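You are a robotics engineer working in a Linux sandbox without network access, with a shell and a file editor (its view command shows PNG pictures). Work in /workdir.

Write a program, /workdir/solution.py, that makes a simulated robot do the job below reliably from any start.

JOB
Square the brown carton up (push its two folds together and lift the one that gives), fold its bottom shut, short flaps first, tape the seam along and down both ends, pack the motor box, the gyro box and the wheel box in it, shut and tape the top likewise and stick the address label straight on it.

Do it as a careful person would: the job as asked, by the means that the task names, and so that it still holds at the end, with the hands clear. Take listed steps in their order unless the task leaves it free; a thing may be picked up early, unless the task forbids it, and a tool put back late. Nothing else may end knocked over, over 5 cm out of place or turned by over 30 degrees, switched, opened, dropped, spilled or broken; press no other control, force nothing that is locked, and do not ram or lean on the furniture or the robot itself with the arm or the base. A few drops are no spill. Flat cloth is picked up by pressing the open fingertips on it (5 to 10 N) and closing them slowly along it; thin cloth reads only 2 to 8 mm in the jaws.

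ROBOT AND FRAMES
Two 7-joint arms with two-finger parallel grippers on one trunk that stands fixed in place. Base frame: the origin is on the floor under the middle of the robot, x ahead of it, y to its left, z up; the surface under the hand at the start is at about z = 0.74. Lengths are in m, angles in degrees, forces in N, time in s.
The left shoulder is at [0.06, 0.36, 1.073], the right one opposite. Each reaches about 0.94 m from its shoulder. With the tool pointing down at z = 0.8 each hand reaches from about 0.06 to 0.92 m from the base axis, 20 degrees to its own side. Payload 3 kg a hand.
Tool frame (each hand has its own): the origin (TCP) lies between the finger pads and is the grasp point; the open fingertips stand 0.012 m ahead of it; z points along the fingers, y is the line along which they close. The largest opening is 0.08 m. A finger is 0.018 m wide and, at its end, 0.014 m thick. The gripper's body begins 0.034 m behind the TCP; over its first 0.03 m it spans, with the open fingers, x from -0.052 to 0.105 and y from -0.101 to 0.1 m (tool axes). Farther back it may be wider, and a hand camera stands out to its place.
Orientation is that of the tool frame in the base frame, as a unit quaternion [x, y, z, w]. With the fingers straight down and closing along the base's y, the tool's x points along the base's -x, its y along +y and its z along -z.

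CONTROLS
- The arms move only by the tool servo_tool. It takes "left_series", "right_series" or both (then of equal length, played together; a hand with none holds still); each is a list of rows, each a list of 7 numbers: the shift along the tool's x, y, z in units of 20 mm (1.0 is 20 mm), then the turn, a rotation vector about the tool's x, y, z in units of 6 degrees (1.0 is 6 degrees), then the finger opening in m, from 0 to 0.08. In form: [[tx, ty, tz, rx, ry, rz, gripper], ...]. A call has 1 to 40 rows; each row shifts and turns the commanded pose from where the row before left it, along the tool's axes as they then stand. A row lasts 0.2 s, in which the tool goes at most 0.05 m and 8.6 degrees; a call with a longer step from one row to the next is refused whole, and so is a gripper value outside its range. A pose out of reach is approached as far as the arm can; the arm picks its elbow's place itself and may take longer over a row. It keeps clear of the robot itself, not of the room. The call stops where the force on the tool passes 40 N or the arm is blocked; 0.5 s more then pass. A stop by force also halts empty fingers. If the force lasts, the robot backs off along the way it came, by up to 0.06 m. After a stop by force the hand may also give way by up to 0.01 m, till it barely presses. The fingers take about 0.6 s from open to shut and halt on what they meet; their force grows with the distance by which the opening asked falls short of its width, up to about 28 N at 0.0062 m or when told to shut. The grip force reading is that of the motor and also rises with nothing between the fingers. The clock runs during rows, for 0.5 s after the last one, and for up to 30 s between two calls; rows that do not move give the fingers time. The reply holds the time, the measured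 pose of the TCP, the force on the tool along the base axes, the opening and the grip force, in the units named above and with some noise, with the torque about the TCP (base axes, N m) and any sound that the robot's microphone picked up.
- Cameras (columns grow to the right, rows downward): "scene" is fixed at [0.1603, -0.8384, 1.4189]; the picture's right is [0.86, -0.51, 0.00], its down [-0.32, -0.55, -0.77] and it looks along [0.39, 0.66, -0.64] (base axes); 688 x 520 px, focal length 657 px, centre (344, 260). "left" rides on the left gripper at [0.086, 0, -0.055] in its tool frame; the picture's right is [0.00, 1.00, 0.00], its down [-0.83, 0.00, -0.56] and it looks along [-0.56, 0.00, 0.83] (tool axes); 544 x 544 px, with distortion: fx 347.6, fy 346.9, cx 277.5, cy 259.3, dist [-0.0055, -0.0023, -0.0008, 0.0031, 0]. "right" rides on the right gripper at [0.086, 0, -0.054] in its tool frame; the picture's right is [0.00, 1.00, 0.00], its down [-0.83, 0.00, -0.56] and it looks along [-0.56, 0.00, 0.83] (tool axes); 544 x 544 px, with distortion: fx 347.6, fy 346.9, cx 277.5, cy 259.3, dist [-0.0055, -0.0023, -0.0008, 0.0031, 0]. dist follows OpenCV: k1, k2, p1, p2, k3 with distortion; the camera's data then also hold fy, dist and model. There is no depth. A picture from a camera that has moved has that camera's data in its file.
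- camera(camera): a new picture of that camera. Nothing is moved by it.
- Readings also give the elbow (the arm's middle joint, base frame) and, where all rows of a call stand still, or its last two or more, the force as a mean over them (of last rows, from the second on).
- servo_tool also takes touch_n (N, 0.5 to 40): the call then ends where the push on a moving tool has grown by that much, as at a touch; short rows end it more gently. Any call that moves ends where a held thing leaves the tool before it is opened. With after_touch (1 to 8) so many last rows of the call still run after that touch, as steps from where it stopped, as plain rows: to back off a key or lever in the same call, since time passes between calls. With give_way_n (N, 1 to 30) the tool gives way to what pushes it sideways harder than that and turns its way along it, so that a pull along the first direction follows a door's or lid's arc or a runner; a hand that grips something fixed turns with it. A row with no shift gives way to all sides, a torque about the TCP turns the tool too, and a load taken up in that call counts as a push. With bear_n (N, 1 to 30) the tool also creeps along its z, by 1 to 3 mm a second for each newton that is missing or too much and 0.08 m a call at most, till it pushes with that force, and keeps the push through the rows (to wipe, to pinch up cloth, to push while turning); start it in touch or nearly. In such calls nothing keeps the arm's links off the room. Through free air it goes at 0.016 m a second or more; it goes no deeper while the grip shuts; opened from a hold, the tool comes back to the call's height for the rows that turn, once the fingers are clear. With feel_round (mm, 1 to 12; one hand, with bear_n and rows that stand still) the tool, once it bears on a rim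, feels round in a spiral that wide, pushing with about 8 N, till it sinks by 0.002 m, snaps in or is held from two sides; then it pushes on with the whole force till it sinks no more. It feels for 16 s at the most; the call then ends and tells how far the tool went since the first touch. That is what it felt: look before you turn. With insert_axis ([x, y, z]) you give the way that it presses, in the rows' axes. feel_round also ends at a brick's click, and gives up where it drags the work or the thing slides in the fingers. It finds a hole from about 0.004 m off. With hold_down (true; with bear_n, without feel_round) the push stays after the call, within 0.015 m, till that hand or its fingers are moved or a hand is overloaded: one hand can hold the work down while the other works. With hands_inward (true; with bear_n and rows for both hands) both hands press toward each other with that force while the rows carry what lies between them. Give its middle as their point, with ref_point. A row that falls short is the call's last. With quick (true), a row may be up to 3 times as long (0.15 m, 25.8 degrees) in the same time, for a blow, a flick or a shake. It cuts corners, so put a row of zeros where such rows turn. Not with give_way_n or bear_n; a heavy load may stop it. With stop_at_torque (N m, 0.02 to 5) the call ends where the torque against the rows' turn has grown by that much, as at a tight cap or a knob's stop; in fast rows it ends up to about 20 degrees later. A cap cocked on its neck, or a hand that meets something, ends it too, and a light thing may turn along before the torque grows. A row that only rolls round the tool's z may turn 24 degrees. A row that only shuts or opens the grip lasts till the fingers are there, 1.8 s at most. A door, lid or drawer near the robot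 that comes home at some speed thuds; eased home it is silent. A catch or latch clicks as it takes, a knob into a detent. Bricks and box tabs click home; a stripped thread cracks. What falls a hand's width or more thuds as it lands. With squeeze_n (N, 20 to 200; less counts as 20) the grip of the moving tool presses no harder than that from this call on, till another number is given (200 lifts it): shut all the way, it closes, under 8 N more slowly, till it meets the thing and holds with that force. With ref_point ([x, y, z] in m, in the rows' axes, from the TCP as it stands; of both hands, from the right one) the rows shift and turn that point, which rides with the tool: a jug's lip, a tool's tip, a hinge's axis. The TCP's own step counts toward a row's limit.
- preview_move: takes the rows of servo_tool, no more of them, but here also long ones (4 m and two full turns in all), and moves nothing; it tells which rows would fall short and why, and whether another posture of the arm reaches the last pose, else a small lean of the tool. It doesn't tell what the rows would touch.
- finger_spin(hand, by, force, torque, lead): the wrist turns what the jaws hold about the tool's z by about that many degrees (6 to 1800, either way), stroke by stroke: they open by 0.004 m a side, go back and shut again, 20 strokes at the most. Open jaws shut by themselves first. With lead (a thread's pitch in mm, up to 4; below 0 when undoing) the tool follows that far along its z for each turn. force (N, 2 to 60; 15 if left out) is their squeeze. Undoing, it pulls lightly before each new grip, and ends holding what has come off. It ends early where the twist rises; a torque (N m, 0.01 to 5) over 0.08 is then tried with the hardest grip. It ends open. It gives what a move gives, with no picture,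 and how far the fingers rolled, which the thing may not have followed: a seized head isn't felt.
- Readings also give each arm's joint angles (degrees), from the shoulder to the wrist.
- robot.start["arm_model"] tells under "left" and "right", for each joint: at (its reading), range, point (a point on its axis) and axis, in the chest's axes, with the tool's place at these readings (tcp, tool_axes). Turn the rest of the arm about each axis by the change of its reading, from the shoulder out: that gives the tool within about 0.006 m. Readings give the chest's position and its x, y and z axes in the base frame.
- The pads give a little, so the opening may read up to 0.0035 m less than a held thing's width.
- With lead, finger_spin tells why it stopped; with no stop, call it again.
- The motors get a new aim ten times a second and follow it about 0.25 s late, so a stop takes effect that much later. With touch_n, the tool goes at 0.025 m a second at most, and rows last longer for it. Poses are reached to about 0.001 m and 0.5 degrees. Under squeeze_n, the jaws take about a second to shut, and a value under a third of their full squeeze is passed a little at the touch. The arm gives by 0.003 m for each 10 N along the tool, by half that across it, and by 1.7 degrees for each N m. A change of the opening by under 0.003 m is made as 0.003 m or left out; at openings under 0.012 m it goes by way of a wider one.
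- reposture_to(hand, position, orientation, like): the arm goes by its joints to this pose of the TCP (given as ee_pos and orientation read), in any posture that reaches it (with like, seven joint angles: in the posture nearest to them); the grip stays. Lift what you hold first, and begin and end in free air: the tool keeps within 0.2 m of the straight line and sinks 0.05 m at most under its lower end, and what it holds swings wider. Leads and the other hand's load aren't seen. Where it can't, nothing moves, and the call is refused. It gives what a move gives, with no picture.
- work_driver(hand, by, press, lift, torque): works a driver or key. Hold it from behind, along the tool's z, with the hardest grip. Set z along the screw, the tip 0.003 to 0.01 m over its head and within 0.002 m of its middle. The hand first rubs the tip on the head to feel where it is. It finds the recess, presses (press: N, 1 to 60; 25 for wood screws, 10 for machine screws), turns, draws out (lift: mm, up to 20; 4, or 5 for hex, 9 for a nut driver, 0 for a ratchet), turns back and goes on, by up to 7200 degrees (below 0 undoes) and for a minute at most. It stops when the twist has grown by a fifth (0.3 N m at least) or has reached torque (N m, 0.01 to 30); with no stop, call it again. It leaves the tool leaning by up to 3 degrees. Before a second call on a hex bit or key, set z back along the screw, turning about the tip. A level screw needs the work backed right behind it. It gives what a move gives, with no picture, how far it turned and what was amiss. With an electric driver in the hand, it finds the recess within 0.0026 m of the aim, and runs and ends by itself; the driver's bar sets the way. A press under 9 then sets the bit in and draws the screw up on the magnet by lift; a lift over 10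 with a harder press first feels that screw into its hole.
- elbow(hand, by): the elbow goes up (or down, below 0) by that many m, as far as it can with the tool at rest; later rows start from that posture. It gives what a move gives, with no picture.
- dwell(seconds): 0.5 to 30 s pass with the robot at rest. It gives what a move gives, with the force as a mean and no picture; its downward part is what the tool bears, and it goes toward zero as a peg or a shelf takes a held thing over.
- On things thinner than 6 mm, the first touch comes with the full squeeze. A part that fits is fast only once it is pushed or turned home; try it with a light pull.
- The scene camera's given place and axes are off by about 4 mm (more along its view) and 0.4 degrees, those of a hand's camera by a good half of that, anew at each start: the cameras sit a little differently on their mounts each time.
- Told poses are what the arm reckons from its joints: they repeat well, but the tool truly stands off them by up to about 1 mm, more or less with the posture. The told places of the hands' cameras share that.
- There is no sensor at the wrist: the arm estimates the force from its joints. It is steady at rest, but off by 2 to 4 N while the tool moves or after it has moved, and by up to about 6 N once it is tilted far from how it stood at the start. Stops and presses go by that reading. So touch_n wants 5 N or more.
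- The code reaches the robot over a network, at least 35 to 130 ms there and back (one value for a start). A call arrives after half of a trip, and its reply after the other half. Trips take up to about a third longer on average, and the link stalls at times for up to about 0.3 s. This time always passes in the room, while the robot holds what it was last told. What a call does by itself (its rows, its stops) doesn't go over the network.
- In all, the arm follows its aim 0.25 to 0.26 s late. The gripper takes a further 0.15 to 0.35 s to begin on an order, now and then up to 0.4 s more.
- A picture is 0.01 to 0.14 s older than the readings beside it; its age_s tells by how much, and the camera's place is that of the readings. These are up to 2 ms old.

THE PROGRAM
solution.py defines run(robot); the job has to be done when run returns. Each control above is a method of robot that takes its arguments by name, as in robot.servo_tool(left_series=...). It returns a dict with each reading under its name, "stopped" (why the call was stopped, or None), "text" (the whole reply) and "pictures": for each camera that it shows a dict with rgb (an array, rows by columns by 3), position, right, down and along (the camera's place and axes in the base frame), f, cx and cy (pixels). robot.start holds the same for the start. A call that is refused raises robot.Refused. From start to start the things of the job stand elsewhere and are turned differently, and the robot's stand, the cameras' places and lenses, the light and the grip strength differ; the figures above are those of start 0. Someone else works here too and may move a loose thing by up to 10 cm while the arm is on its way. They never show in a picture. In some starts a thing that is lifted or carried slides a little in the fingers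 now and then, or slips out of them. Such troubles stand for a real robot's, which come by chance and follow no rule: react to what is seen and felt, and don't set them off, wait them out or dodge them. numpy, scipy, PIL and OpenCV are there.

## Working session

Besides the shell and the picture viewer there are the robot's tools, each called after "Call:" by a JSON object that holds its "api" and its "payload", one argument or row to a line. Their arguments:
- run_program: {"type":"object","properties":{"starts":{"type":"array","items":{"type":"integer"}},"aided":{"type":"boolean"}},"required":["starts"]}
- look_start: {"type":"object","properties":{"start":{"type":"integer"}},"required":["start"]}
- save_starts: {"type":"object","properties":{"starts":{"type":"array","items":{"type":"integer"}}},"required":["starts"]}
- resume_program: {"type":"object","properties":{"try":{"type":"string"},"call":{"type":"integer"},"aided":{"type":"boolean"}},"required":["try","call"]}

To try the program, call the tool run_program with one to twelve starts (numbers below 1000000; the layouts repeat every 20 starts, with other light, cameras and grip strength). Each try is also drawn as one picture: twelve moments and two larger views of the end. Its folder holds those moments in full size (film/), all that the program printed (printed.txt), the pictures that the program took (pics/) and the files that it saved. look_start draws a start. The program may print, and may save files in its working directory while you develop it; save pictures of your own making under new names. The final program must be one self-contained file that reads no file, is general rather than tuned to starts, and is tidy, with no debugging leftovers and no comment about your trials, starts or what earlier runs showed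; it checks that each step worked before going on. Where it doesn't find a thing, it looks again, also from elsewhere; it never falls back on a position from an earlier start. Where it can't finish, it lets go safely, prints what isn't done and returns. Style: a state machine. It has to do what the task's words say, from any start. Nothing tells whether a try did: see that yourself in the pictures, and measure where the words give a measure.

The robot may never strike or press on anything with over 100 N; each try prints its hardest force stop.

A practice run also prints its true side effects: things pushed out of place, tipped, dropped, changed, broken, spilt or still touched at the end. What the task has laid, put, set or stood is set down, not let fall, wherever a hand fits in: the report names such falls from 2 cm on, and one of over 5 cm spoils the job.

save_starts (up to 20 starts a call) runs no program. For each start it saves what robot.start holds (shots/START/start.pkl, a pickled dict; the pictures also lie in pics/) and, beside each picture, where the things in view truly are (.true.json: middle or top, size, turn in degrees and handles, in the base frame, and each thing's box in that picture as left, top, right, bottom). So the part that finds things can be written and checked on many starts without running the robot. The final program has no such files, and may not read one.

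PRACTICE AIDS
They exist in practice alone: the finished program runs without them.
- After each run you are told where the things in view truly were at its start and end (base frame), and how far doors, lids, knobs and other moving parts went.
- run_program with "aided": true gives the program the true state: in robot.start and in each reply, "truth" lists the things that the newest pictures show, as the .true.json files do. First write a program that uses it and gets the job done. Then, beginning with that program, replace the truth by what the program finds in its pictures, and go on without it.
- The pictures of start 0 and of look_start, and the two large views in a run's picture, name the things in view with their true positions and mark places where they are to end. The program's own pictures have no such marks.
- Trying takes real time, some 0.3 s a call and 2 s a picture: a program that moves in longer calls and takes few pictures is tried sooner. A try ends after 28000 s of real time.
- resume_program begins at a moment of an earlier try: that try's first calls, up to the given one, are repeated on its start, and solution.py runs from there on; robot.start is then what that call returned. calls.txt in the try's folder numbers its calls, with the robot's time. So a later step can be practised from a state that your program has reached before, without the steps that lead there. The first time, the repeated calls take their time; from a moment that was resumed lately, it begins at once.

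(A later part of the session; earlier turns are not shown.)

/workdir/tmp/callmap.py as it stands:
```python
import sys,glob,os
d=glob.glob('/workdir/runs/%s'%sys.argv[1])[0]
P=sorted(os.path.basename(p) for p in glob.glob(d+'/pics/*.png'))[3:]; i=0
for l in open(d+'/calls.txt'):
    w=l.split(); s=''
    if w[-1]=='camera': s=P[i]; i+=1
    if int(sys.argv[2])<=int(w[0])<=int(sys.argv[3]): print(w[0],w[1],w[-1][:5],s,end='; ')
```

View /workdir/tmp/ends179.png

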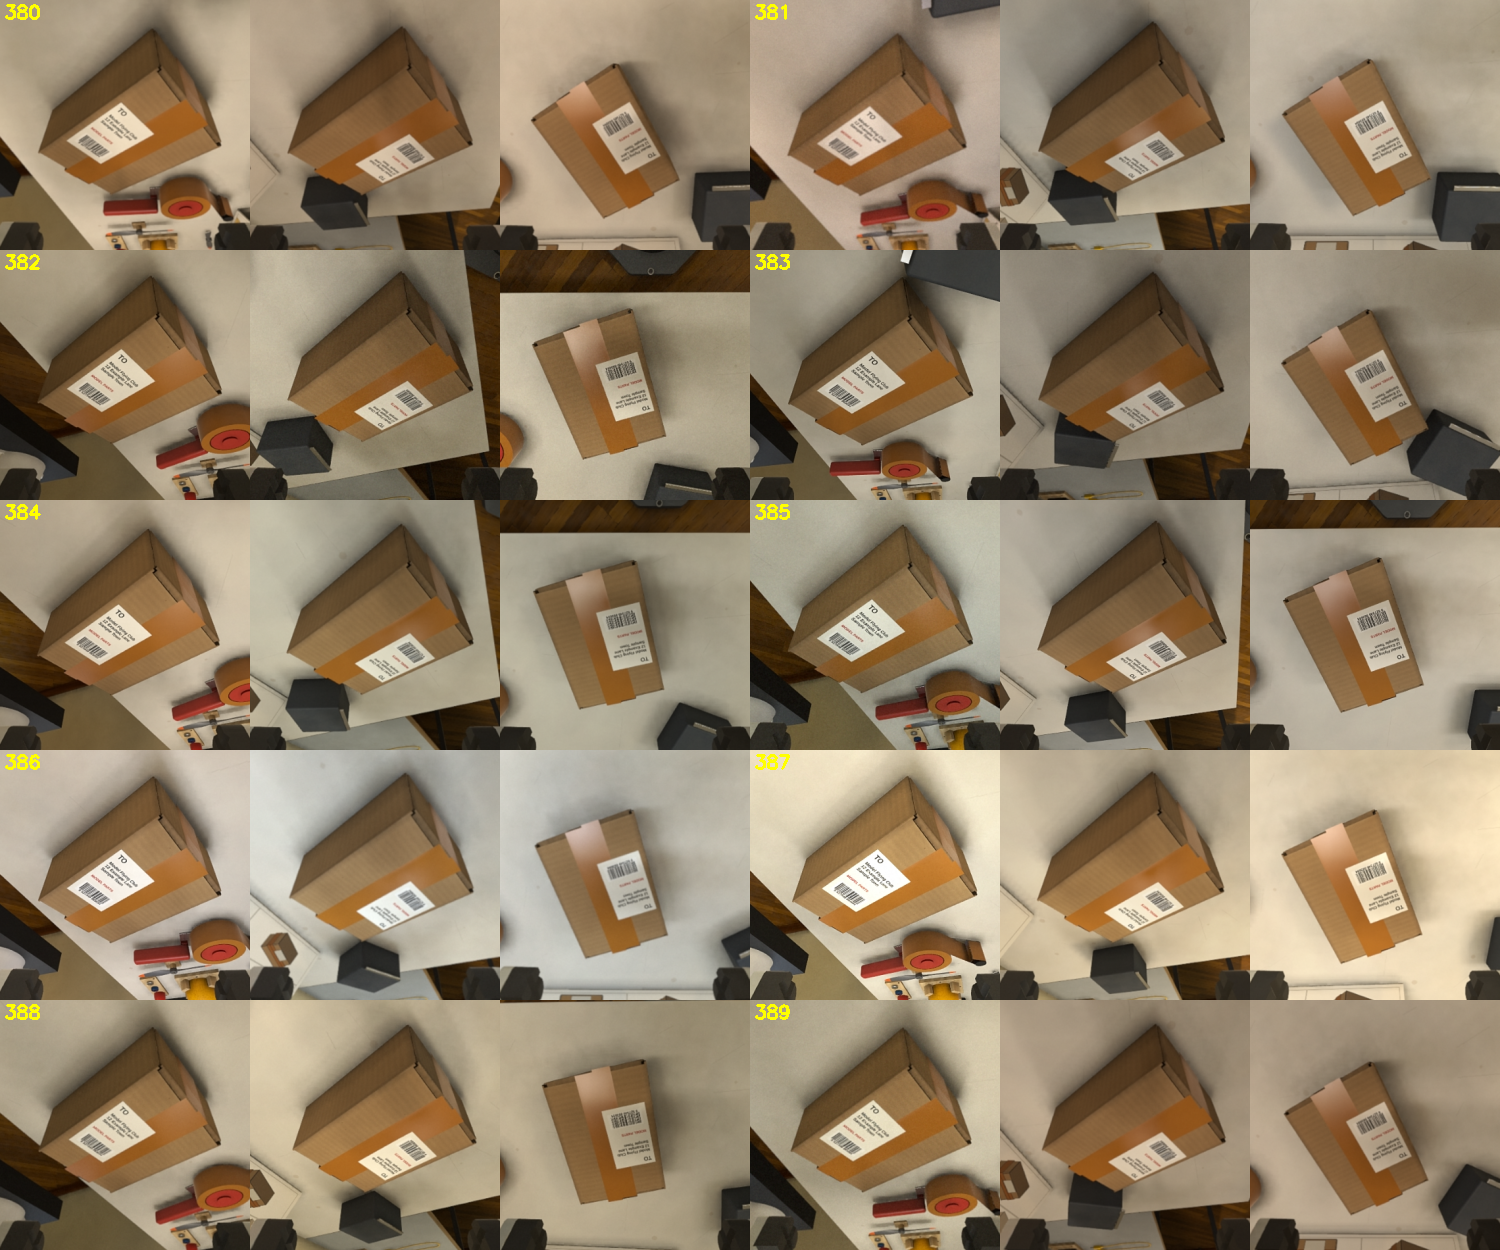

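View /workdir/tmp/inside179.png

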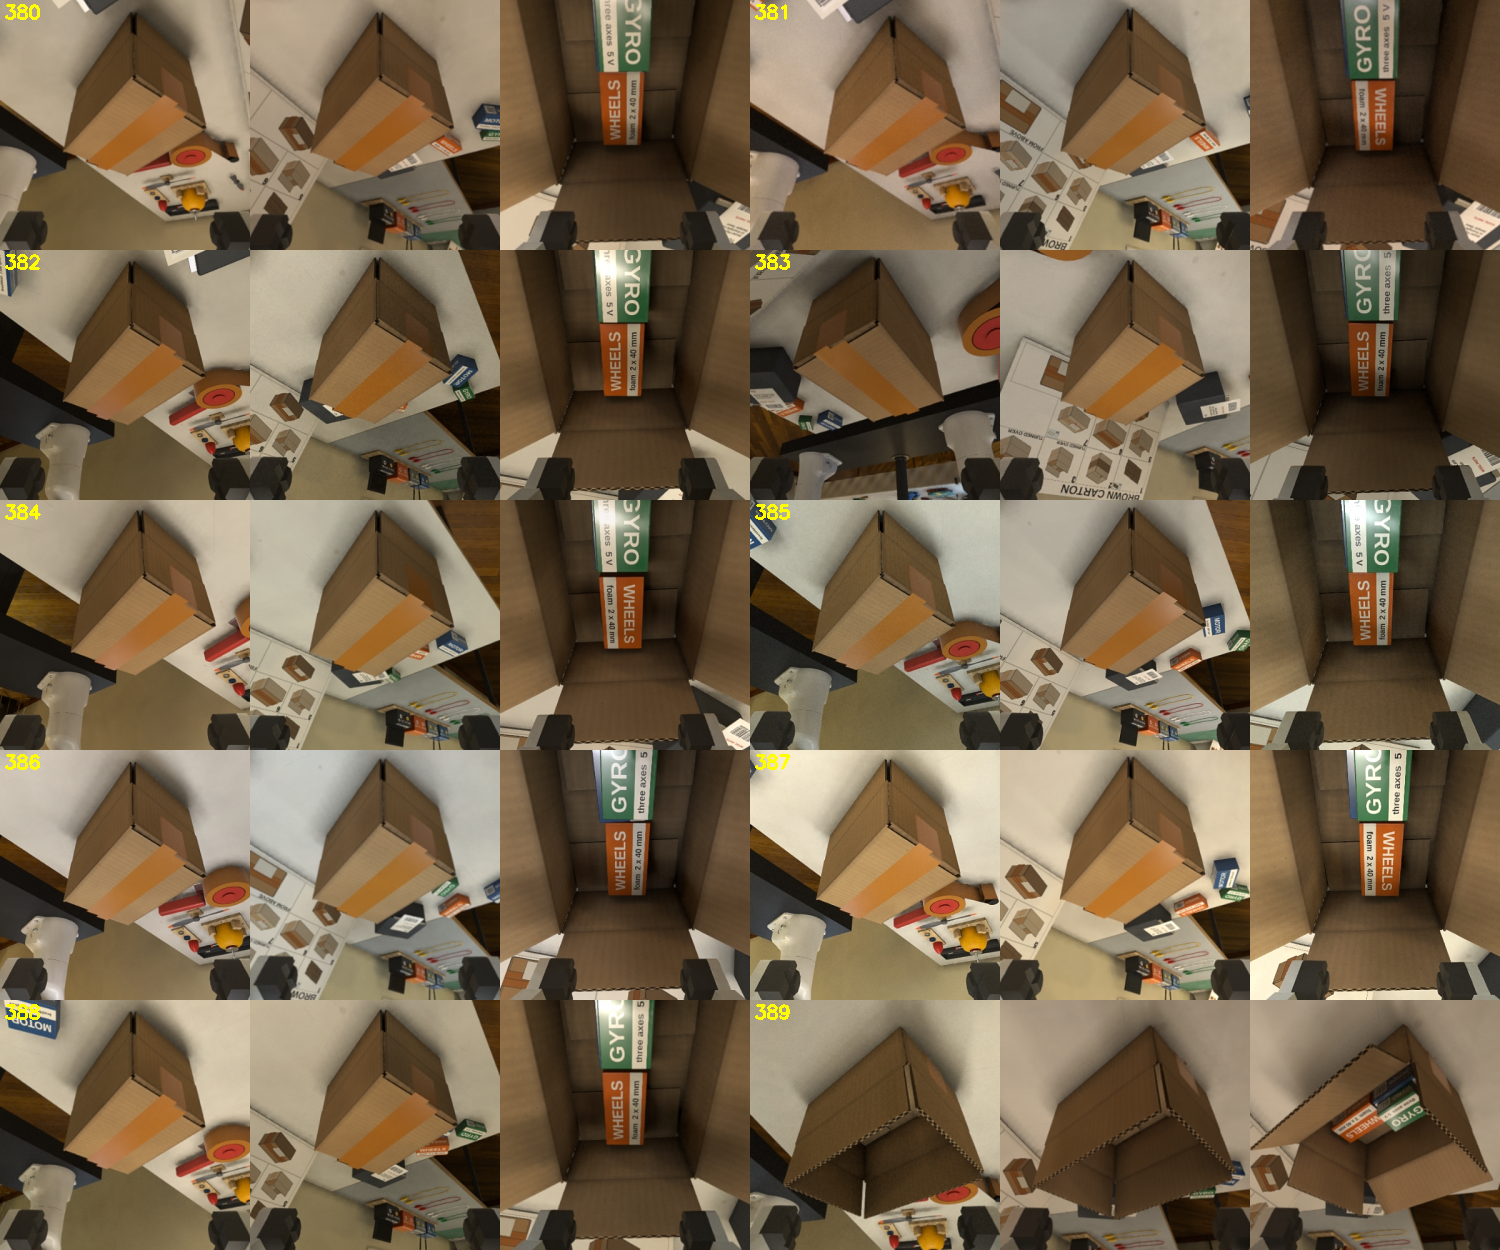

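```bash
cd /workdir; sed -n 1,141p src/b_arms.py; sed -n 165,243p src/b_arms.py
```

```text
# ---------------------------------------------------------------- the arms

HANDS = LEFT, RIGHT = "left", "right"
SIDE = {LEFT: 1, RIGHT: -1}
SHOULDER = {hand: vec(0.06, 0.36 * SIDE[hand], 1.073) for hand in HANDS}
DOWN = axes(-Z, -X)
WRIST, WRIST_MIDDLE = -0.23 * Z, -45  # its place in the hand's frame, and the middle of its last joint's range
FOLDED, STRETCHED, FULL_REACH = 0.3, 0.76, 0.78  # from the shoulder to the wrist
CLEAR_HEIGHT = 1.04
PARK = {LEFT: Pose(vec(0.44, 0.24, 1.08), DOWN), RIGHT: Pose(vec(0.44, -0.52, 1.08), DOWN)}
PARK_JOINTS = {LEFT: [18, -25, 0, 145, 0, 60, 18], RIGHT: [-23, -23, 0, 143, 0, 60, -23]}
ELBOW_OUT = [-45, 55, 75, 96, -40, 80, -78]  # of the right arm, so that the left hand can work beside its forearm
WRIST_ACROSS = [45, 0, 0, 140, 115, 30, -135]  # of the left arm, so that its hand can point to the right
POINTING_AHEAD = ([30, 25, 0, 125, 0, -10, -75], [-10, 30, 35, 120, -120, 30, 30],  # postures of the left arm
                  [-35, 50, 62, 115, -135, 30, 10], [-65, 70, 75, 135, -145, 40, -10])


def hand_parts(opening):
    """Boxes that outline a hand: fingers, palm, motor, camera and wrist."""
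    return [((-0.009, opening / 2, -0.034), (0.009, opening / 2 + 0.015, 0.012)),
            ((-0.009, -opening / 2 - 0.015, -0.034), (0.009, -opening / 2, 0.012)),
            ((-0.019, -0.102, -0.15), (0.019, 0.102, -0.036)),
            ((-0.052, -0.016, -0.078), (-0.026, 0.016, -0.034)),
            ((0.067, -0.013, -0.075), (0.105, 0.013, -0.036)),
            ((-0.042, -0.042, -0.26), (0.042, 0.042, -0.1))]


def lean_and_spin(R):
    """Splits an orientation into a lean from the vertical and a spin from DOWN."""
    axis = np.cross(-Z, R[:, 2])
    size = np.linalg.norm(axis)
    lean = axis / size * math.atan2(size, -R[2, 2]) if size > 1e-9 else ORIGIN
    return lean, heading(-cv2.Rodrigues(-lean)[0] @ R[:, 0])


def wrist_angle(hand, pose, near=WRIST_MIDDLE):
    """About what the last joint reads at that pose, and the spin that goes with it."""
    bearing = heading(pose.p - SHOULDER[hand])
    angle = near + wrap(SIDE[hand] * (lean_and_spin(pose.R)[1] - bearing) - near)
    return angle, bearing + SIDE[hand] * angle


def within_reach(hand, pose, least=FOLDED, most=STRETCHED):
    """That pose, drawn in or out if the arm would be stretched or folded up."""
    arm = pose(WRIST) - SHOULDER[hand]
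    out, limits = math.hypot(*arm[:2]), np.sqrt(np.maximum(vec(least, most) ** 2 - arm[2] ** 2, 0))
    return pose.shifted((np.clip(out, *limits) - out) * unit(arm * (X + Y)))


class Arms:
    """Moves the hands through poses given in the base frame."""

    def __init__(self, robot):
        self.robot = robot
        self.reading = robot.start
        self.aim = {hand: self.pose(hand) for hand in HANDS}
        self.opening = {hand: float(np.clip(self.gap(hand), 0, 0.08)) for hand in HANDS}
        self.heard = ""
        self.trail = []

    def pose(self, hand):
        turn = Rotation.from_quat(self.reading[hand + "_orientation"])
        return Pose(vec(*self.reading[hand + "_ee_pos"]), turn.as_matrix())

    def gap(self, hand):
        return self.reading[hand + "_finger_gap"]

    def holds(self, hand):
        """Whether the shut fingers are kept apart by something thick."""
        return self.opening[hand] == 0 and self.gap(hand) > 0.012

    def squeeze(self):
        """By how much a thing between the hands keeps them farther apart than they were told to be."""
        return np.linalg.norm(self.pose(LEFT).p - self.pose(RIGHT).p) - np.linalg.norm(self.aim[LEFT].p - self.aim[RIGHT].p)

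    def order(self, control, **arguments):
        try:
            self.reading = getattr(self.robot, control)(**arguments)
        except self.robot.Refused as refusal:
            raise Trouble(f"the robot refused: {refusal}") from None
        self.heard += " ".join(str(value) for key, value in self.reading.items() if "heard" in key)

    def dwell(self, seconds):
        self.order("dwell", seconds=seconds)

    def settle(self, hands=HANDS):
        """Takes the measured poses for the commanded ones."""
        for hand in hands:
            self.aim[hand] = self.pose(hand)

    def rows(self, hand, poses):
        rows, last = [], self.aim[hand]
        for pose in poses:
            step = last.inverse() @ pose
            turn = Rotation.from_matrix(step.R).as_rotvec(degrees=True)
            rows.append([*map(float, step.p / 0.02), *map(float, turn / 6), self.opening[hand]])
            last = pose
        return rows

    def play(self, paths, **options):
        """One row for each pose. Tells whether a touch that was asked for ended it."""
        count = len(next(iter(paths.values())))
        for first in range(0, count, 40):
            part = {hand: path[first:first + 40] for hand, path in paths.items()}
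            holding = [hand for hand in part if self.holds(hand)]
            self.order("servo_tool", **{hand + "_series": self.rows(hand, path) for hand, path in part.items()}, **options)
            stopped = self.reading["stopped"] or ""
            row = re.search(r"row (\d+)", stopped)
            gone = int(row[1]) - 1 if row else 40
            self.trail.append(({hand: [self.aim[hand], *path[:gone]] for hand, path in part.items()}, dict(self.opening)))
            self.aim.update({hand: path[-1] for hand, path in part.items()})
            touched = "touch_n" in options and "force on the tool" in stopped
            short = [hand for hand in part if hand + " hand out of reach" in self.reading["text"]]
            if stopped or short:
                self.settle(HANDS if stopped and "changed by" not in stopped else part)
            if "left the tool" in stopped:
                self.dwell(1.5)
            expect(all(map(self.holds, holding)), "a thing has slipped out of the fingers", Lost)
            if touched:
                return True
            expect(not stopped, "a move was " + stopped.split(";")[0].split(" (the")[0])
            if short:
                raise OutOfReach(short[0])
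        return False

    def move(self, ways, opening=None, step=0.04, turn=8, **options):
        """Straight lines from pose to pose; with two hands, their poses are reached together."""
        if opening is not None:
            self.opening.update({hand: float(opening) for hand in ways})
        paths = {hand: [] for hand in ways}
        now = {hand: self.aim[hand] for hand in ways}
        for goals in zip(*ways.values()):
            goals = dict(zip(ways, goals))
            size = max(max(np.linalg.norm(goal.p - now[hand].p) / step, goal.angle_to(now[hand]) / turn)
                       for hand, goal in goals.items())
            for hand, goal in goals.items():
                paths[hand] += [now[hand].blend(goal, share) for share in span(0, 1, 1 / max(size, 1))]
            now = goals
        return self.play(paths, **options)

            self.grip(hand, min(self.gap(hand) + 0.02, 0.08))

    @contextmanager
    def undone_on_trouble(self):
        """If something goes wrong within, the hands go back the way they came, and so put back what they hold."""
        self.trail = []
        try:
            yield
        except Lost:
            raise
        except Trouble:
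            for ways, openings in self.trail[::-1]:
                for hand in ways:
                    if self.opening[hand] != openings[hand]:
                        self.grip(hand, openings[hand])
                with suppress(OutOfReach):
                    self.move({hand: way[::-1] for hand, way in ways.items()}, step=0.02, turn=8.5)
            raise

    def flight(self, hand, goal, height):
        """Up, over and down, turning the way that the wrist allows."""
        start = self.aim[hand]
        spins = (wrist_angle(hand, start, self.reading[hand + "_joint angles"][6])[1],
                 wrist_angle(hand, goal)[1])
        leans = lean_and_spin(start.R)[0], lean_and_spin(goal.R)[0]
        ends = [within_reach(hand, pose.shifted(Z * max(0, height - pose.p[2])), 0, FULL_REACH) for pose in (start, goal)]
        size = max(np.linalg.norm(ends[1].p - ends[0].p) / 0.045,
                   math.hypot(spins[1] - spins[0], math.degrees(np.linalg.norm(leans[1] - leans[0]))) / 7.5)
        over = [Pose(ends[0].p + share * (ends[1].p - ends[0].p),
                     cv2.Rodrigues(leans[0] + share * (leans[1] - leans[0]))[0]
                     @ turned(Z, spins[0] + share * (spins[1] - spins[0])) @ DOWN)
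                for share in span(0, 1, 1 / max(size, 1))]
        return [ends[0]], over, [goal]

    def fly(self, goals, opening, height):
        ways = {hand: [] for hand in goals}
        for legs in zip(*(self.flight(hand, goal, height) for hand, goal in goals.items())):
            count = max(map(len, legs))
            for hand, leg in zip(goals, legs):
                ways[hand] += leg + leg[-1:] * (count - len(leg))
        pace = 0.55 if any(map(self.holds, goals)) else 1
        self.move(ways, opening=opening, step=0.048 * pace, turn=8.4 * pace)

    def travel(self, goals, opening=None, height=CLEAR_HEIGHT):
        """Takes hands through free air, above that height; an arm that falls short draws back and starts anew."""
        try:
            self.fly(goals, opening, height)
        except OutOfReach as short:
            hand, = short.args
            if "other arm" in self.reading["text"]:
                self.shift([hand], 0.1 * SIDE[hand] * Y)
            else:
                self.reposture(hand, PARK[hand], PARK_JOINTS[hand])
            self.fly(goals, opening, height)

    def reposture(self, hand, pose, joints):
        """Takes a hand to that pose, with the arm's joints about at those angles."""
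        self.order("reposture_to", hand=hand, position=pose.p.tolist(), like=joints,
                   orientation=Rotation.from_matrix(pose.R).as_quat().tolist())
        if self.reading["stopped"]:
            self.settle()
            raise Trouble(f"the {hand} arm was stopped while it changed its posture")
        self.aim[hand] = pose

    def begin(self, hand, way, postures):
        """Takes a hand to the start of that way, in the first of those postures from which the arm can follow it."""
        for joints in postures:
            self.reposture(hand, way[0], joints)
            if "every row is in reach" in self.robot.preview_move(**{hand + "_series": self.rows(hand, way[1:])})["text"]:
                return
        raise OutOfReach(hand)

    def park(self, hands=HANDS):
        """Takes the hands out of the way; sets right an elbow that has wandered and an aim that a stop has shifted."""
        self.travel({hand: PARK[hand] for hand in hands})
        for hand in hands:
            wandered = np.abs(vec(*self.reading[hand + "_joint angles"]) - PARK_JOINTS[hand]).max() > 15
            if wandered or math.dist(self.pose(hand).p, PARK[hand].p) > 0.0025:
                self.reposture(hand, PARK[hand], PARK_JOINTS[hand])
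```

```bash
cd /workdir; python3 tmp/callmap.py 179_start389 280 335; python3 - <<'P'
import glob,cv2,numpy as np
P=sorted(glob.glob('runs/179_start389/pics/*.png'))
ims=[cv2.resize(cv2.imread(P[i])[20:420,72:472],(250,250),interpolation=cv2.INTER_AREA) for i in (-47,-46,-26,-23,-22,-21)]
cv2.imwrite('tmp/m.png',np.hstack(ims))
P
```

```text
280 583.2 dwell ; 281 583.3 camer 325_left.png; 282 586.8 servo ; 283 587.9 dwell ; 284 587.9 camer 328_left.png; 285 588.9 dwell ; 286 589.0 camer 330_right.png; 287 594.0 servo ; 288 595.4 servo ; 289 596.4 dwell ; 290 596.5 camer 334_left.png; 291 599.2 servo ; 292 600.3 dwell ; 293 600.3 camer 337_left.png; 294 602.1 servo ; 295 603.7 servo ; 296 608.5 servo ; 297 609.5 dwell ; 298 609.5 camer 342_left.png; 299 611.3 servo ; 300 614.3 servo ; 301 617.1 servo ; 302 619.0 servo ; 303 620.1 dwell ; 304 620.1 camer 349_left.png; 305 625.0 servo ; 306 626.1 dwell ; 307 626.1 camer 352_left.png; 308 627.2 dwell ; 309 627.2 camer 354_right.png; 310 632.2 servo ; 311 633.6 repos ; 312 636.6 repos ; 313 639.9 servo ; 314 641.1 servo ; 315 645.4 servo ; 316 652.0 dwell ; 317 653.5 servo ; 318 654.6 servo ; 319 657.6 servo ; 320 661.9 servo ; 321 663.0 dwell ; 322 663.0 camer 368_left.png; 323 664.0 dwell ; 324 664.2 camer 370_right.png; 325 669.2 servo ; 326 673.2 servo ; 327 674.2 dwell ; 328 674.3 camer 375_left.png; 329 675.3 dwell ; 330 675.3 camer 377_right.png; 331 680.4 servo ; 332 685.0 repos ; 333 689.5 servo ; 334 692.4 servo ; 335 697.8 servo ; 
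```

View /workdir/tmp/m.png

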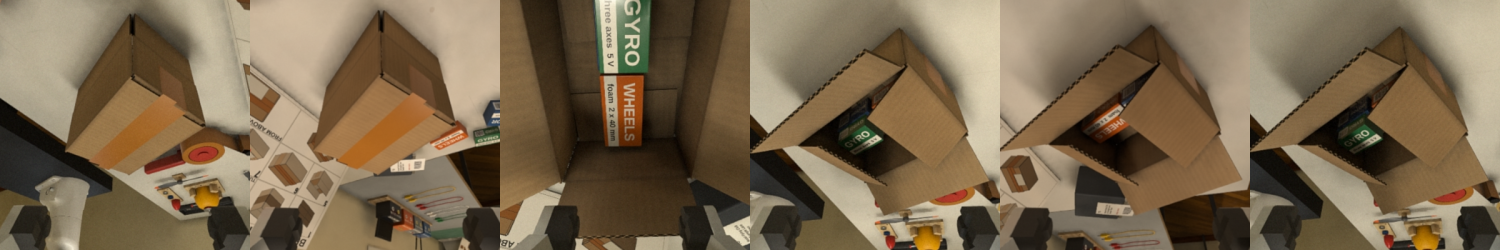

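```bash
cd /workdir; echo refused; grep -l "no way there" runs/*/log.txt runs/*/printed.txt 2>/dev/null | tr '\n' ' '; echo; echo shortflaps; grep -H "^fold_short_flaps:" runs/1[3-7]*/log.txt runs/1[3-7]*/printed.txt 2>/dev/null | cut -c1-170; grep -n "def on_short_flaps" -A10 src/c_moves.py; grep -n "SHORT_OPENING\|NEAR_EDGE =" src/*.py; grep -B8 -A14 "^fold_short_flaps:" runs/164_start357/log.txt | cut -c1-230
```

```text
refused
runs/076_start42/log.txt runs/135_start120/log.txt runs/138_start225/log.txt runs/153_start344/log.txt runs/136_start205/printed.txt runs/137_start214/printed.txt runs/143_start266/printed.txt runs/143_start270/printed.txt runs/179_start389/printed.txt 
shortflaps
runs/135_start120/log.txt:fold_short_flaps: the robot refused: it found no way there; nothing moved
runs/138_start225/log.txt:fold_short_flaps: the robot refused: it found no way there; nothing moved
runs/141_start237/log.txt:fold_short_flaps: a move was stopped in row 19 (left hand): the force on the tool passed its limit at 46 N
runs/164_start357/log.txt:fold_short_flaps: a move was stopped in row 3 (left hand): the force on the tool passed its limit at 46 N
runs/136_start205/printed.txt:fold_short_flaps: the robot refused: it found no way there; nothing moved
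runs/137_start212/printed.txt:fold_short_flaps: a move was stopped in row 19 (left hand): the force on the tool passed its limit at 50 N
runs/137_start214/printed.txt:fold_short_flaps: the robot refused: it found no way there; nothing moved
runs/143_start266/printed.txt:fold_short_flaps: the robot refused: it found no way there; nothing moved
runs/143_start270/printed.txt:fold_short_flaps: the robot refused: it found no way there; nothing moved
runs/179_start384/printed.txt:fold_short_flaps: a move was stopped in row 20 (left hand): the force on the tool passed its limit at 43 N
91:def on_short_flaps(inside, height):
92-    """Each hand astride an end wall, its inner fingertip that far inside and above the hinge."""
93-    beat = {}
94-    for hand, inward in ((LEFT, X), (RIGHT, -X)):
95-        R = leaning(inward, 18, SIDE[hand] * Y) @ turned(Y, -18)
96-        finger = vec(0, math.copysign(SHORT_OPENING / 2, R[:, 1] @ inward), 0.012)
97-        beat[hand] = put(finger, inward * (inside - LENGTH) + Z * (SHORT_HINGE + height), R)
98-    return beat
99-
100-
101-def on_long_flaps(angle, rise=0.0, out=0.0):
src/c_moves.py:8:CLAMP_OPENING, HOLD_OPENING, GUN_OPENING, SHORT_OPENING = 0.03, 0.042, 0.05, 0.055
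src/c_moves.py:96:        finger = vec(0, math.copysign(SHORT_OPENING / 2, R[:, 1] @ inward), 0.012)
src/f_job.py:406:        self.reach(carton, on_short_flaps(-0.018, 0.1), opening=SHORT_OPENING, height=0)
== stand_up call 106 t=212
== turn_to_bench call 119 t=250
   124 carton at 0.512 -0.168 94 flaps 0 0 0 0 (0 0 0 0) err   1.0  -1.7  -0.9 sh 89.1 q0.94
== turn_to_bench call 132 t=275
   137 carton at 0.524 -0.147 18 flaps 0 0 -2 0 (0 0 0 -0) err   1.6   0.6   0.3 sh 87.4 q0.95
== fold_short_flaps call 138 t=284
   STOP 144 stopped in row 20 (left hand): the force on the tool passed its limit at 47 N (the readings are from after the stop); the commanded pose is now the measured one
   STOP 145 stopped in row 3 (left hand): the force on the tool passed its limit at 46 N (the readings are from after the stop); the commanded pose is now the measured one
fold_short_flaps: a move was stopped in row 3 (left hand): the force on the tool passed its limit at 46 N
  148 t=302  l[0.433 -0.179 0.915] F[-3 2 5] g55.1 j4=118| r[0.617 -0.123 0.904] F[-0 0 7] g55.4 j4=97|  btf=3 lbf=67.8 lw=86.7 rbf=74.1 | C [0.49, -0.087, 0.853] yaw -165.0 tilt 90
      l [ 50  23   4 118 -38  18  14] elbow [0.18 0.2  1.33]
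      r [-27  47  55  97 -19  72 -73] elbow [ 0.33 -0.42  1.25]
== fold_short_flaps call 149 t=304
   154 carton at 0.507 -0.152 14 flaps 34 14 -2 -2 (36 40 -1 -2) err   3.1   2.1   0.4 sh 86.5 q0.91
== fold_long_flaps call 165 t=347
   170 carton at 0.508 -0.153 13 flaps 60 60 -2 0 (94 92 -2 -2) err   1.4   1.2   0.5 sh 87.7 q0.96
== hold_shut call 179 t=384
   184 carton at 0.509 -0.152 14 flaps 70 72 54 54 (94 92 51 51) err   1.5   0.7   0.4 sh 87.1 q0.92
   191 carton at 0.508 -0.150 15 flaps 90 90 90 90 (94 92 90 90) err   1.5   3.9   0.6 sh 87.1 q0.92
== take_gun call 192 t=410
   195 tape gun at 0.492 -0.442 -11 err   0.4   0.2   0.2 q0.96
   198 tape gun at 0.491 -0.441 -11 err  -0.3   0.7   0.3 q0.85
== tape call 202 t=429
```

```bash
cd /workdir; cmp solution.py runs/179_start389/solution.py && cmp solution.py runs/177_start370/solution.py && echo "same file as tried"; sed -n 1,24p solution.py; echo ...; grep -n "open(\|pickle\|truth\|import \|print(\|sleep\|\.save\|imwrite\|imread" solution.py; echo; grep -n -i "trial\|earlier run\|start [0-9]\|starts\b\|debug\|todo\|seed" solution.py; echo; grep -n "# " solution.py | grep -v "# --" | cut -c1-170
```

```text
same file as tried
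"""Square, shut, tape, pack, close and label a carton with two arms."""

import math
import re
from collections import Counter
from contextlib import contextmanager, suppress
from functools import partial
from typing import NamedTuple

import cv2
import numpy as np
from scipy.optimize import least_squares, minimize
from scipy.spatial.transform import Rotation

# ---------------------------------------------------------------- geometry

X, Y, Z = np.eye(3)
ORIGIN = np.zeros(3)


def vec(*values):
    return np.array(values, float)


...
3:import math
4:import re
5:from collections import Counter
6:from contextlib import contextmanager, suppress
7:from functools import partial
8:from typing import NamedTuple
10:import cv2
11:import numpy as np
12:from scipy.optimize import least_squares, minimize
13:from scipy.spatial.transform import Rotation
1189:def footprint(half_x, half_y):
1312:        flat, sheet = level(flat), footprint(FLAT_LENGTH, FLAT_WIDTH)
1314:        feet = np.vstack([footprint(FLAT_LENGTH - 0.01, 0.05), footprint(FLAT_LENGTH + 0.025, 0.03)])
1336:        tube, sheet = level(tube), footprint(0.1, FLAT_WIDTH)
1346:        body = underside(footprint(0.11, 0.08), circle(0.125) + TABLE * Z,
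1356:        clouds = [footprint(0.1, 0.072), (carton @ gun_at(LENGTH + 0.028, LID - TAIL, FAR_LEAN))(gun)]
1385:        return self.places(underside(*clouds), footprint(0.11, 0.08), shifts, range(-6, 28, 3), dislike, tidying)[0]
1407:        sheet = level(flat)(footprint(FLAT_LENGTH, FLAT_WIDTH))
1418:            return self.shift_of(name, carton, level(carton)(footprint(0.1, 0.072)), open_carton(carton))
1424:        body, blocks = footprint(*size[:2] / 2), self.box_blocks(name) + [obstacle]
1643:        print("Not done: " + ", ".join(undone) + "." if undone else "The job is done.")
1652:            print(f"{state.__name__}: {trouble}")

389:        """Takes hands through free air, above that height; an arm that falls short draws back and starts anew."""
1062:    starts = [guess.p, *spots(views, "card", ON_SIDE, 0.1, WORK_X, WORK_Y, 1)]
1063:    guesses = [(*start[:2], guess.yaw + by) for start in starts for by in range(-90, 90, 10)]
1086:                trials = [{**angles, flap: angles[flap] + by} for by in steps if abs(angles[flap] + by) <= 90]
1087:                angles = max(trials, key=lambda trial: merit(trial, values))
1091:    starts = [guess.p, *spots(views, "card", z, 0.08, WORK_X, WORK_Y, 1)]
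1092:    guesses = [(*start[:2], guess.yaw + by, 0) for start in starts for by in range(-90, 90, 10)]

125:# The carton's frame lies in the middle of its walls, x along the seam, z toward the end in work.
126:LENGTH, WIDTH = 0.095, 0.0675  # half of the inside
130:ON_SIDE, ON_FLAPS, ON_BOTTOM = TABLE + 0.071, TABLE + 0.113, TABLE + LID  # heights of that middle
135:FLOOR, STACK = 2 * BOARD - LID, 0.07  # in the carton's frame, and how high boxes may be stacked on it
137:# The gun's frame lies in its handle, x toward the roller, y toward the roll.
142:CREEP = 0.00033  # of the hanging gun out of the jaws, for each degree that it is levered in them
145:# How the gun may come to rest, in a frame on the table under its roll, with x toward its nose.
150:TAIL = 0.052  # of tape down each end
188:WRIST, WRIST_MIDDLE = -0.23 * Z, -45  # its place in the hand's frame, and the middle of its last joint's range
189:FOLDED, STRETCHED, FULL_REACH = 0.3, 0.76, 0.78  # from the shoulder to the wrist
193:ELBOW_OUT = [-45, 55, 75, 96, -40, 80, -78]  # of the right arm, so that the left hand can work beside its forearm
194:WRIST_ACROSS = [45, 0, 0, 140, 115, 30, -135]  # of the left arm, so that its hand can point to the right
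195:POINTING_AHEAD = ([30, 25, 0, 125, 0, -10, -75], [-10, 30, 35, 120, -120, 30, 30],  # postures of the left arm
426:# Each function gives hand poses in the frame of the thing that is worked on.
428:NEAR_EDGE, FAR_EDGE = vec(0.009, 0, 0.012), vec(-0.009, 0, 0.012)  # of the fingertips, as from the camera
432:GRASP_SLACK = 0.02  # by which the jaws are wider than a box
434:FLAT_ANGLE, OVERBEND = 2, 131  # of the end walls: in the flat carton, and from where they spring back to square
435:FAR_LEAN = 5  # of the gun at the carton's far end
708:# How well a pixel's redness, yellowness and brightness suit a colour.
812:PADS = np.array([[0.002, -0.0445, 0.0004], [0.002, 0.0445, 0.0004]])  # the middles of the dark pads, with the jaws wide open
881:    height: float  # of its frame
883:    mark: np.ndarray  # the middle of a patch in the first layer's colour
884:    radius: float  # of that patch
885:    least: float  # agreement by which it counts as found
887:    odds: float = 1.0  # by which it is preferred to other shapes of the same thing
1041:FLAPS = {"far": X, "near": -X, "left": Y, "right": -Y}  # each with the way that its wall faces
1234:    points: np.ndarray  # all that moves there, in the base frame
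1242:    touch: Pose  # the hand's pose in the thing's frame
1246:ENOUGH, SCANT = 0.02, 0.006  # clearances: more than the one is no better, less than the other is a risk
1247:SHIFT_COST = 0.009  # the clearance that it is worth to leave a box where it lies
1261:        self.sizes = dict(BOXES)  # as the boxes lie
1492:TIP_YAW = -92  # of the tube when it is tipped
1544:        self.slid = 0.0  # how much farther the gun sticks out of the hand than it should
1614:MOST_TROUBLES = 5  # in one state at one stage of the job
1628:        self.floor = 0.0  # how much higher the left hand has found the table
1630:        self.stacks = {-1: 0.0, 1: 0.0}  # of boxes at the carton's near and far ends
```

```bash
cd /workdir; grep -h '"""' src/a_base.py src/c_moves.py src/d_eyes.py | sed 's/^ *//' | cut -c1-140; sed -n 1,149p src/e_room.py | grep '"""' | sed 's/^ *//' | cut -c1-140; for s in runs/177_* runs/179_*; do echo "$(basename $s): $(tr '\n' '|' < $s/printed.txt)"; done
```

```text
"""Square, shut, tape, pack, close and label a carton with two arms."""
"""The equal angle nearest to zero."""
"""0 at low, 1 at high."""
"""Values after start, up to stop, at most step apart."""
"""The orientation with that z axis and its x axis nearest to x."""
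"""The pose with orientation R whose own point lies at point."""
"""A step did not go as it should."""
"""A hand fell short of a pose."""
"""A thing has slipped out of the hands."""
"""A thing was not found in the pictures."""
"""Fingers down and tipped toward push; camera tells the side on which the camera rides."""
"""Turns a list of {hand: pose in that frame} into {hand: list of poses in the base frame}."""
"""The left fingertips behind the flat carton's left fold."""
"""How far the carton slides away and the left hand rises, once the left wall leans on that hand's body."""
"""The left hand as a backstop and the right one leading its fold, while the end walls stand at that angle."""
"""The left hand's way from behind the fold, round the wall that leans on it."""
"""The left hand on the tube's upper wall and the right one at its corner, while the end walls stand at that angle."""
"""Both hands from above on the end walls of the squared tube, which lies with its top flaps toward y.
"""
"""Both hands from the sides on the tube's end walls, rolled so that they can tip it a quarter turn."""
"""The right hand astride the upright right long flap."""
"""Each hand astride an end wall, its inner fingertip that far inside and above the hinge."""
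"""The fingertips on the outside of the long flaps, folded in by that angle."""
"""The fingertips on the inside of the long flaps, folded in by that angle."""
"""The left fingertips on both short flaps, out of the right long flap's sweep."""
"""A hand on the box's upper rim, a little toward the end at which its camera rides."""
"""The ways to set both fingertips on a top of that size and height, as far apart as it allows: each with its opening."""
"""Likewise with one fingertip of a hand that leans sideways, which reaches farther but cannot turn the thing."""
"""A hand between the short flaps, toward that end (1 is far, -1 near), its camera toward the other."""
"""The left fingertips on both long flaps, near the robot's end, the wrist away from the right arm."""
"""The right fingertips on both long flaps alike, so that they don't turn the carton."""
"""The left fingertips on the left edge of the lid, out of the gun's way."""
"""The hand's way while it raises the lying gun about its nose; held level, the gun would tip in the fingers."""
"""The hand on the lying gun, such that the gun's plate faces the camera once it hangs there."""
"""The hand's shifts while the gun, hanging by its handle's end, swings about its nose from the touch on."""
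"""The gun with its roller there, running toward the robot, its handle leaning back by that angle.
"""
"""Stations of (x, z, lean, lever) on the way through those, close enough to keep the roller on its line."""
"""Both hands on the long walls of the carton standing upright, leaning from above by that angle.
"""
"""The hand whose camera sees the target from that bearing, clear of its own fingers."""
"""The left hand holding the label by the end from which the frame's x runs."""
"""The right fingertips side by side on the label, leaning away from the left hand."""
"""A viewpoint over that point of the table; each further attempt looks from elsewhere."""
"""Viewpoints for both hands, across opposite corners of the carton."""
"""A viewpoint for the right hand while the left one is at the carton."""
"""Viewpoints onto the lid with its far end and with its near end: for both hands, or the right one in turn."""
"""The image with its gaps filled, where they are at most twice that many pixels wide in some direction."""
"""The redness, yellowness and brightness of the white table."""
"""A hand camera's picture, with its colours taken relative to the white table."""
"""Leaves out what lies behind that convex part."""
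"""Leaves out what is seen past the table's front and left edges."""
"""1 where that colour shows, -1 where it doesn't, 0 behind the fingers."""
"""The image's values at those points; nan where they aren't seen."""
"""The sum of the votes within the outline of those convex parts, and the outline's area."""
"""How far a camera sits from its told place, in its own axes, by where its views show the pads."""
"""Points at that height: rows along x, columns along y."""
"""Each view's image on a level plane."""
"""Where, within those ranges, most of a disc at that height has the colour."""
"""The votes for a model, given as layers of (colour, weight, convex parts), and the most that there could be."""
"""The model's values that suit the views best, and how well they do (1 at best)."""
"""How a rigid thing looks, in its own frame."""
"""The dark feeder, less the label that lies on it at that pose."""
"""A box with that size along its x, y and z; it most likely rests on a broad face."""
"""The gun resting that way. On its back, its plate hides most of the roll."""
"""The pose of the thing, whose mark is near one of those points."""
"""The pose of the thing, wherever within those ranges it is."""
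"""The pose of the thing from close by; it has to be about where it was."""
"""The key of the shape that suits the views best, and its pose."""
"""The flat carton, its x toward the fold that is farther from the slits in its upper layer."""
"""The x of the table's front edge and the y of its left edge."""
"""The middle of the line of shadow at the foot of the leaflet behind the work; its x runs across that line."""
"""The label's pose, also if it lies askew on the feeder."""
"""The body, down to that depth, and the flaps, folded in by those angles."""
"""The carton lying on its side, and by how much its end walls lean."""
"""The upright carton and its flaps' angles. An angle that hardly shows in the outline stays as expected."""
"""The end of the open carton (1 is far, -1 near) toward which that box lies in it."""
"""How far a body, given in the hand's frame, has tipped between the fingers and slid those ways."""
"""The pose of the gun that leans on something, by its handle alone, whose free end is then the higher one."""
"""The hand's pose in the frame of the gun, by the well-lit part of the handle."""
"""Whether, at each of those x, the middle of a face differs in colour from its two sides in one of the views."""
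"""Whether tape runs along the lid and down both ends; the first view faces the far end, the other the near one."""
"""Points along the edges of a box."""
"""The outlines of the hands at all those beats."""
"""The lowest of those points in each small square of the table."""
"""Points on the table, closely along a rectangle's rim and more sparsely within."""
"""Shifts on the table, a centimetre apart, within those two ranges."""
"""Poses close together on the way through those stops."""
"""An upright prism on the table: a rectangle about the pose, widened by a radius."""
"""How near those points come, for each of the shifts."""
"""How to slide a thing along the table under the fingertips."""
"""What stands on the table, as last seen, and the choice of places for the work."""
"""How near those points come to anything but the boxes, for each of the shifts."""
"""How far those points stay before the leaning leaflet or to the left of it, for each of the shifts."""
"""How far those points stay from the table's edges, for each of the shifts."""
"""The worth of the clearance; while tidying, a box in the way counts as the cost of shifting it."""
"""The best places for a body that stands on those feet."""
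177_start370: The job is done.|
177_start371: pack: the wheel box was not found|The job is done.|
177_start372: The job is done.|
177_start373: make_room: the motor box was not found|tape: the tape gun has tipped in the fingers|check_tape: the tape does not hold the seam from end to end|The job is done.|
177_start374: The job is done.|
177_start375: The job is done.|
177_start376: The job is done.|
177_start377: The job is done.|
177_start378: The job is done.|
177_start379: The job is done.|
179_start380: The job is done.|
179_start381: The job is done.|
179_start382: The job is done.|
179_start383: The job is done.|
179_start384: fold_short_flaps: a move was stopped in row 20 (left hand): the force on the tool passed its limit at 43 N|The job is done.|
179_start385: The job is done.|
179_start386: The job is done.|
179_start387: The job is done.|
179_start388: The job is done.|
179_start389: fold_long_flaps: the robot refused: it found no way there; nothing moved|The job is done.|
```

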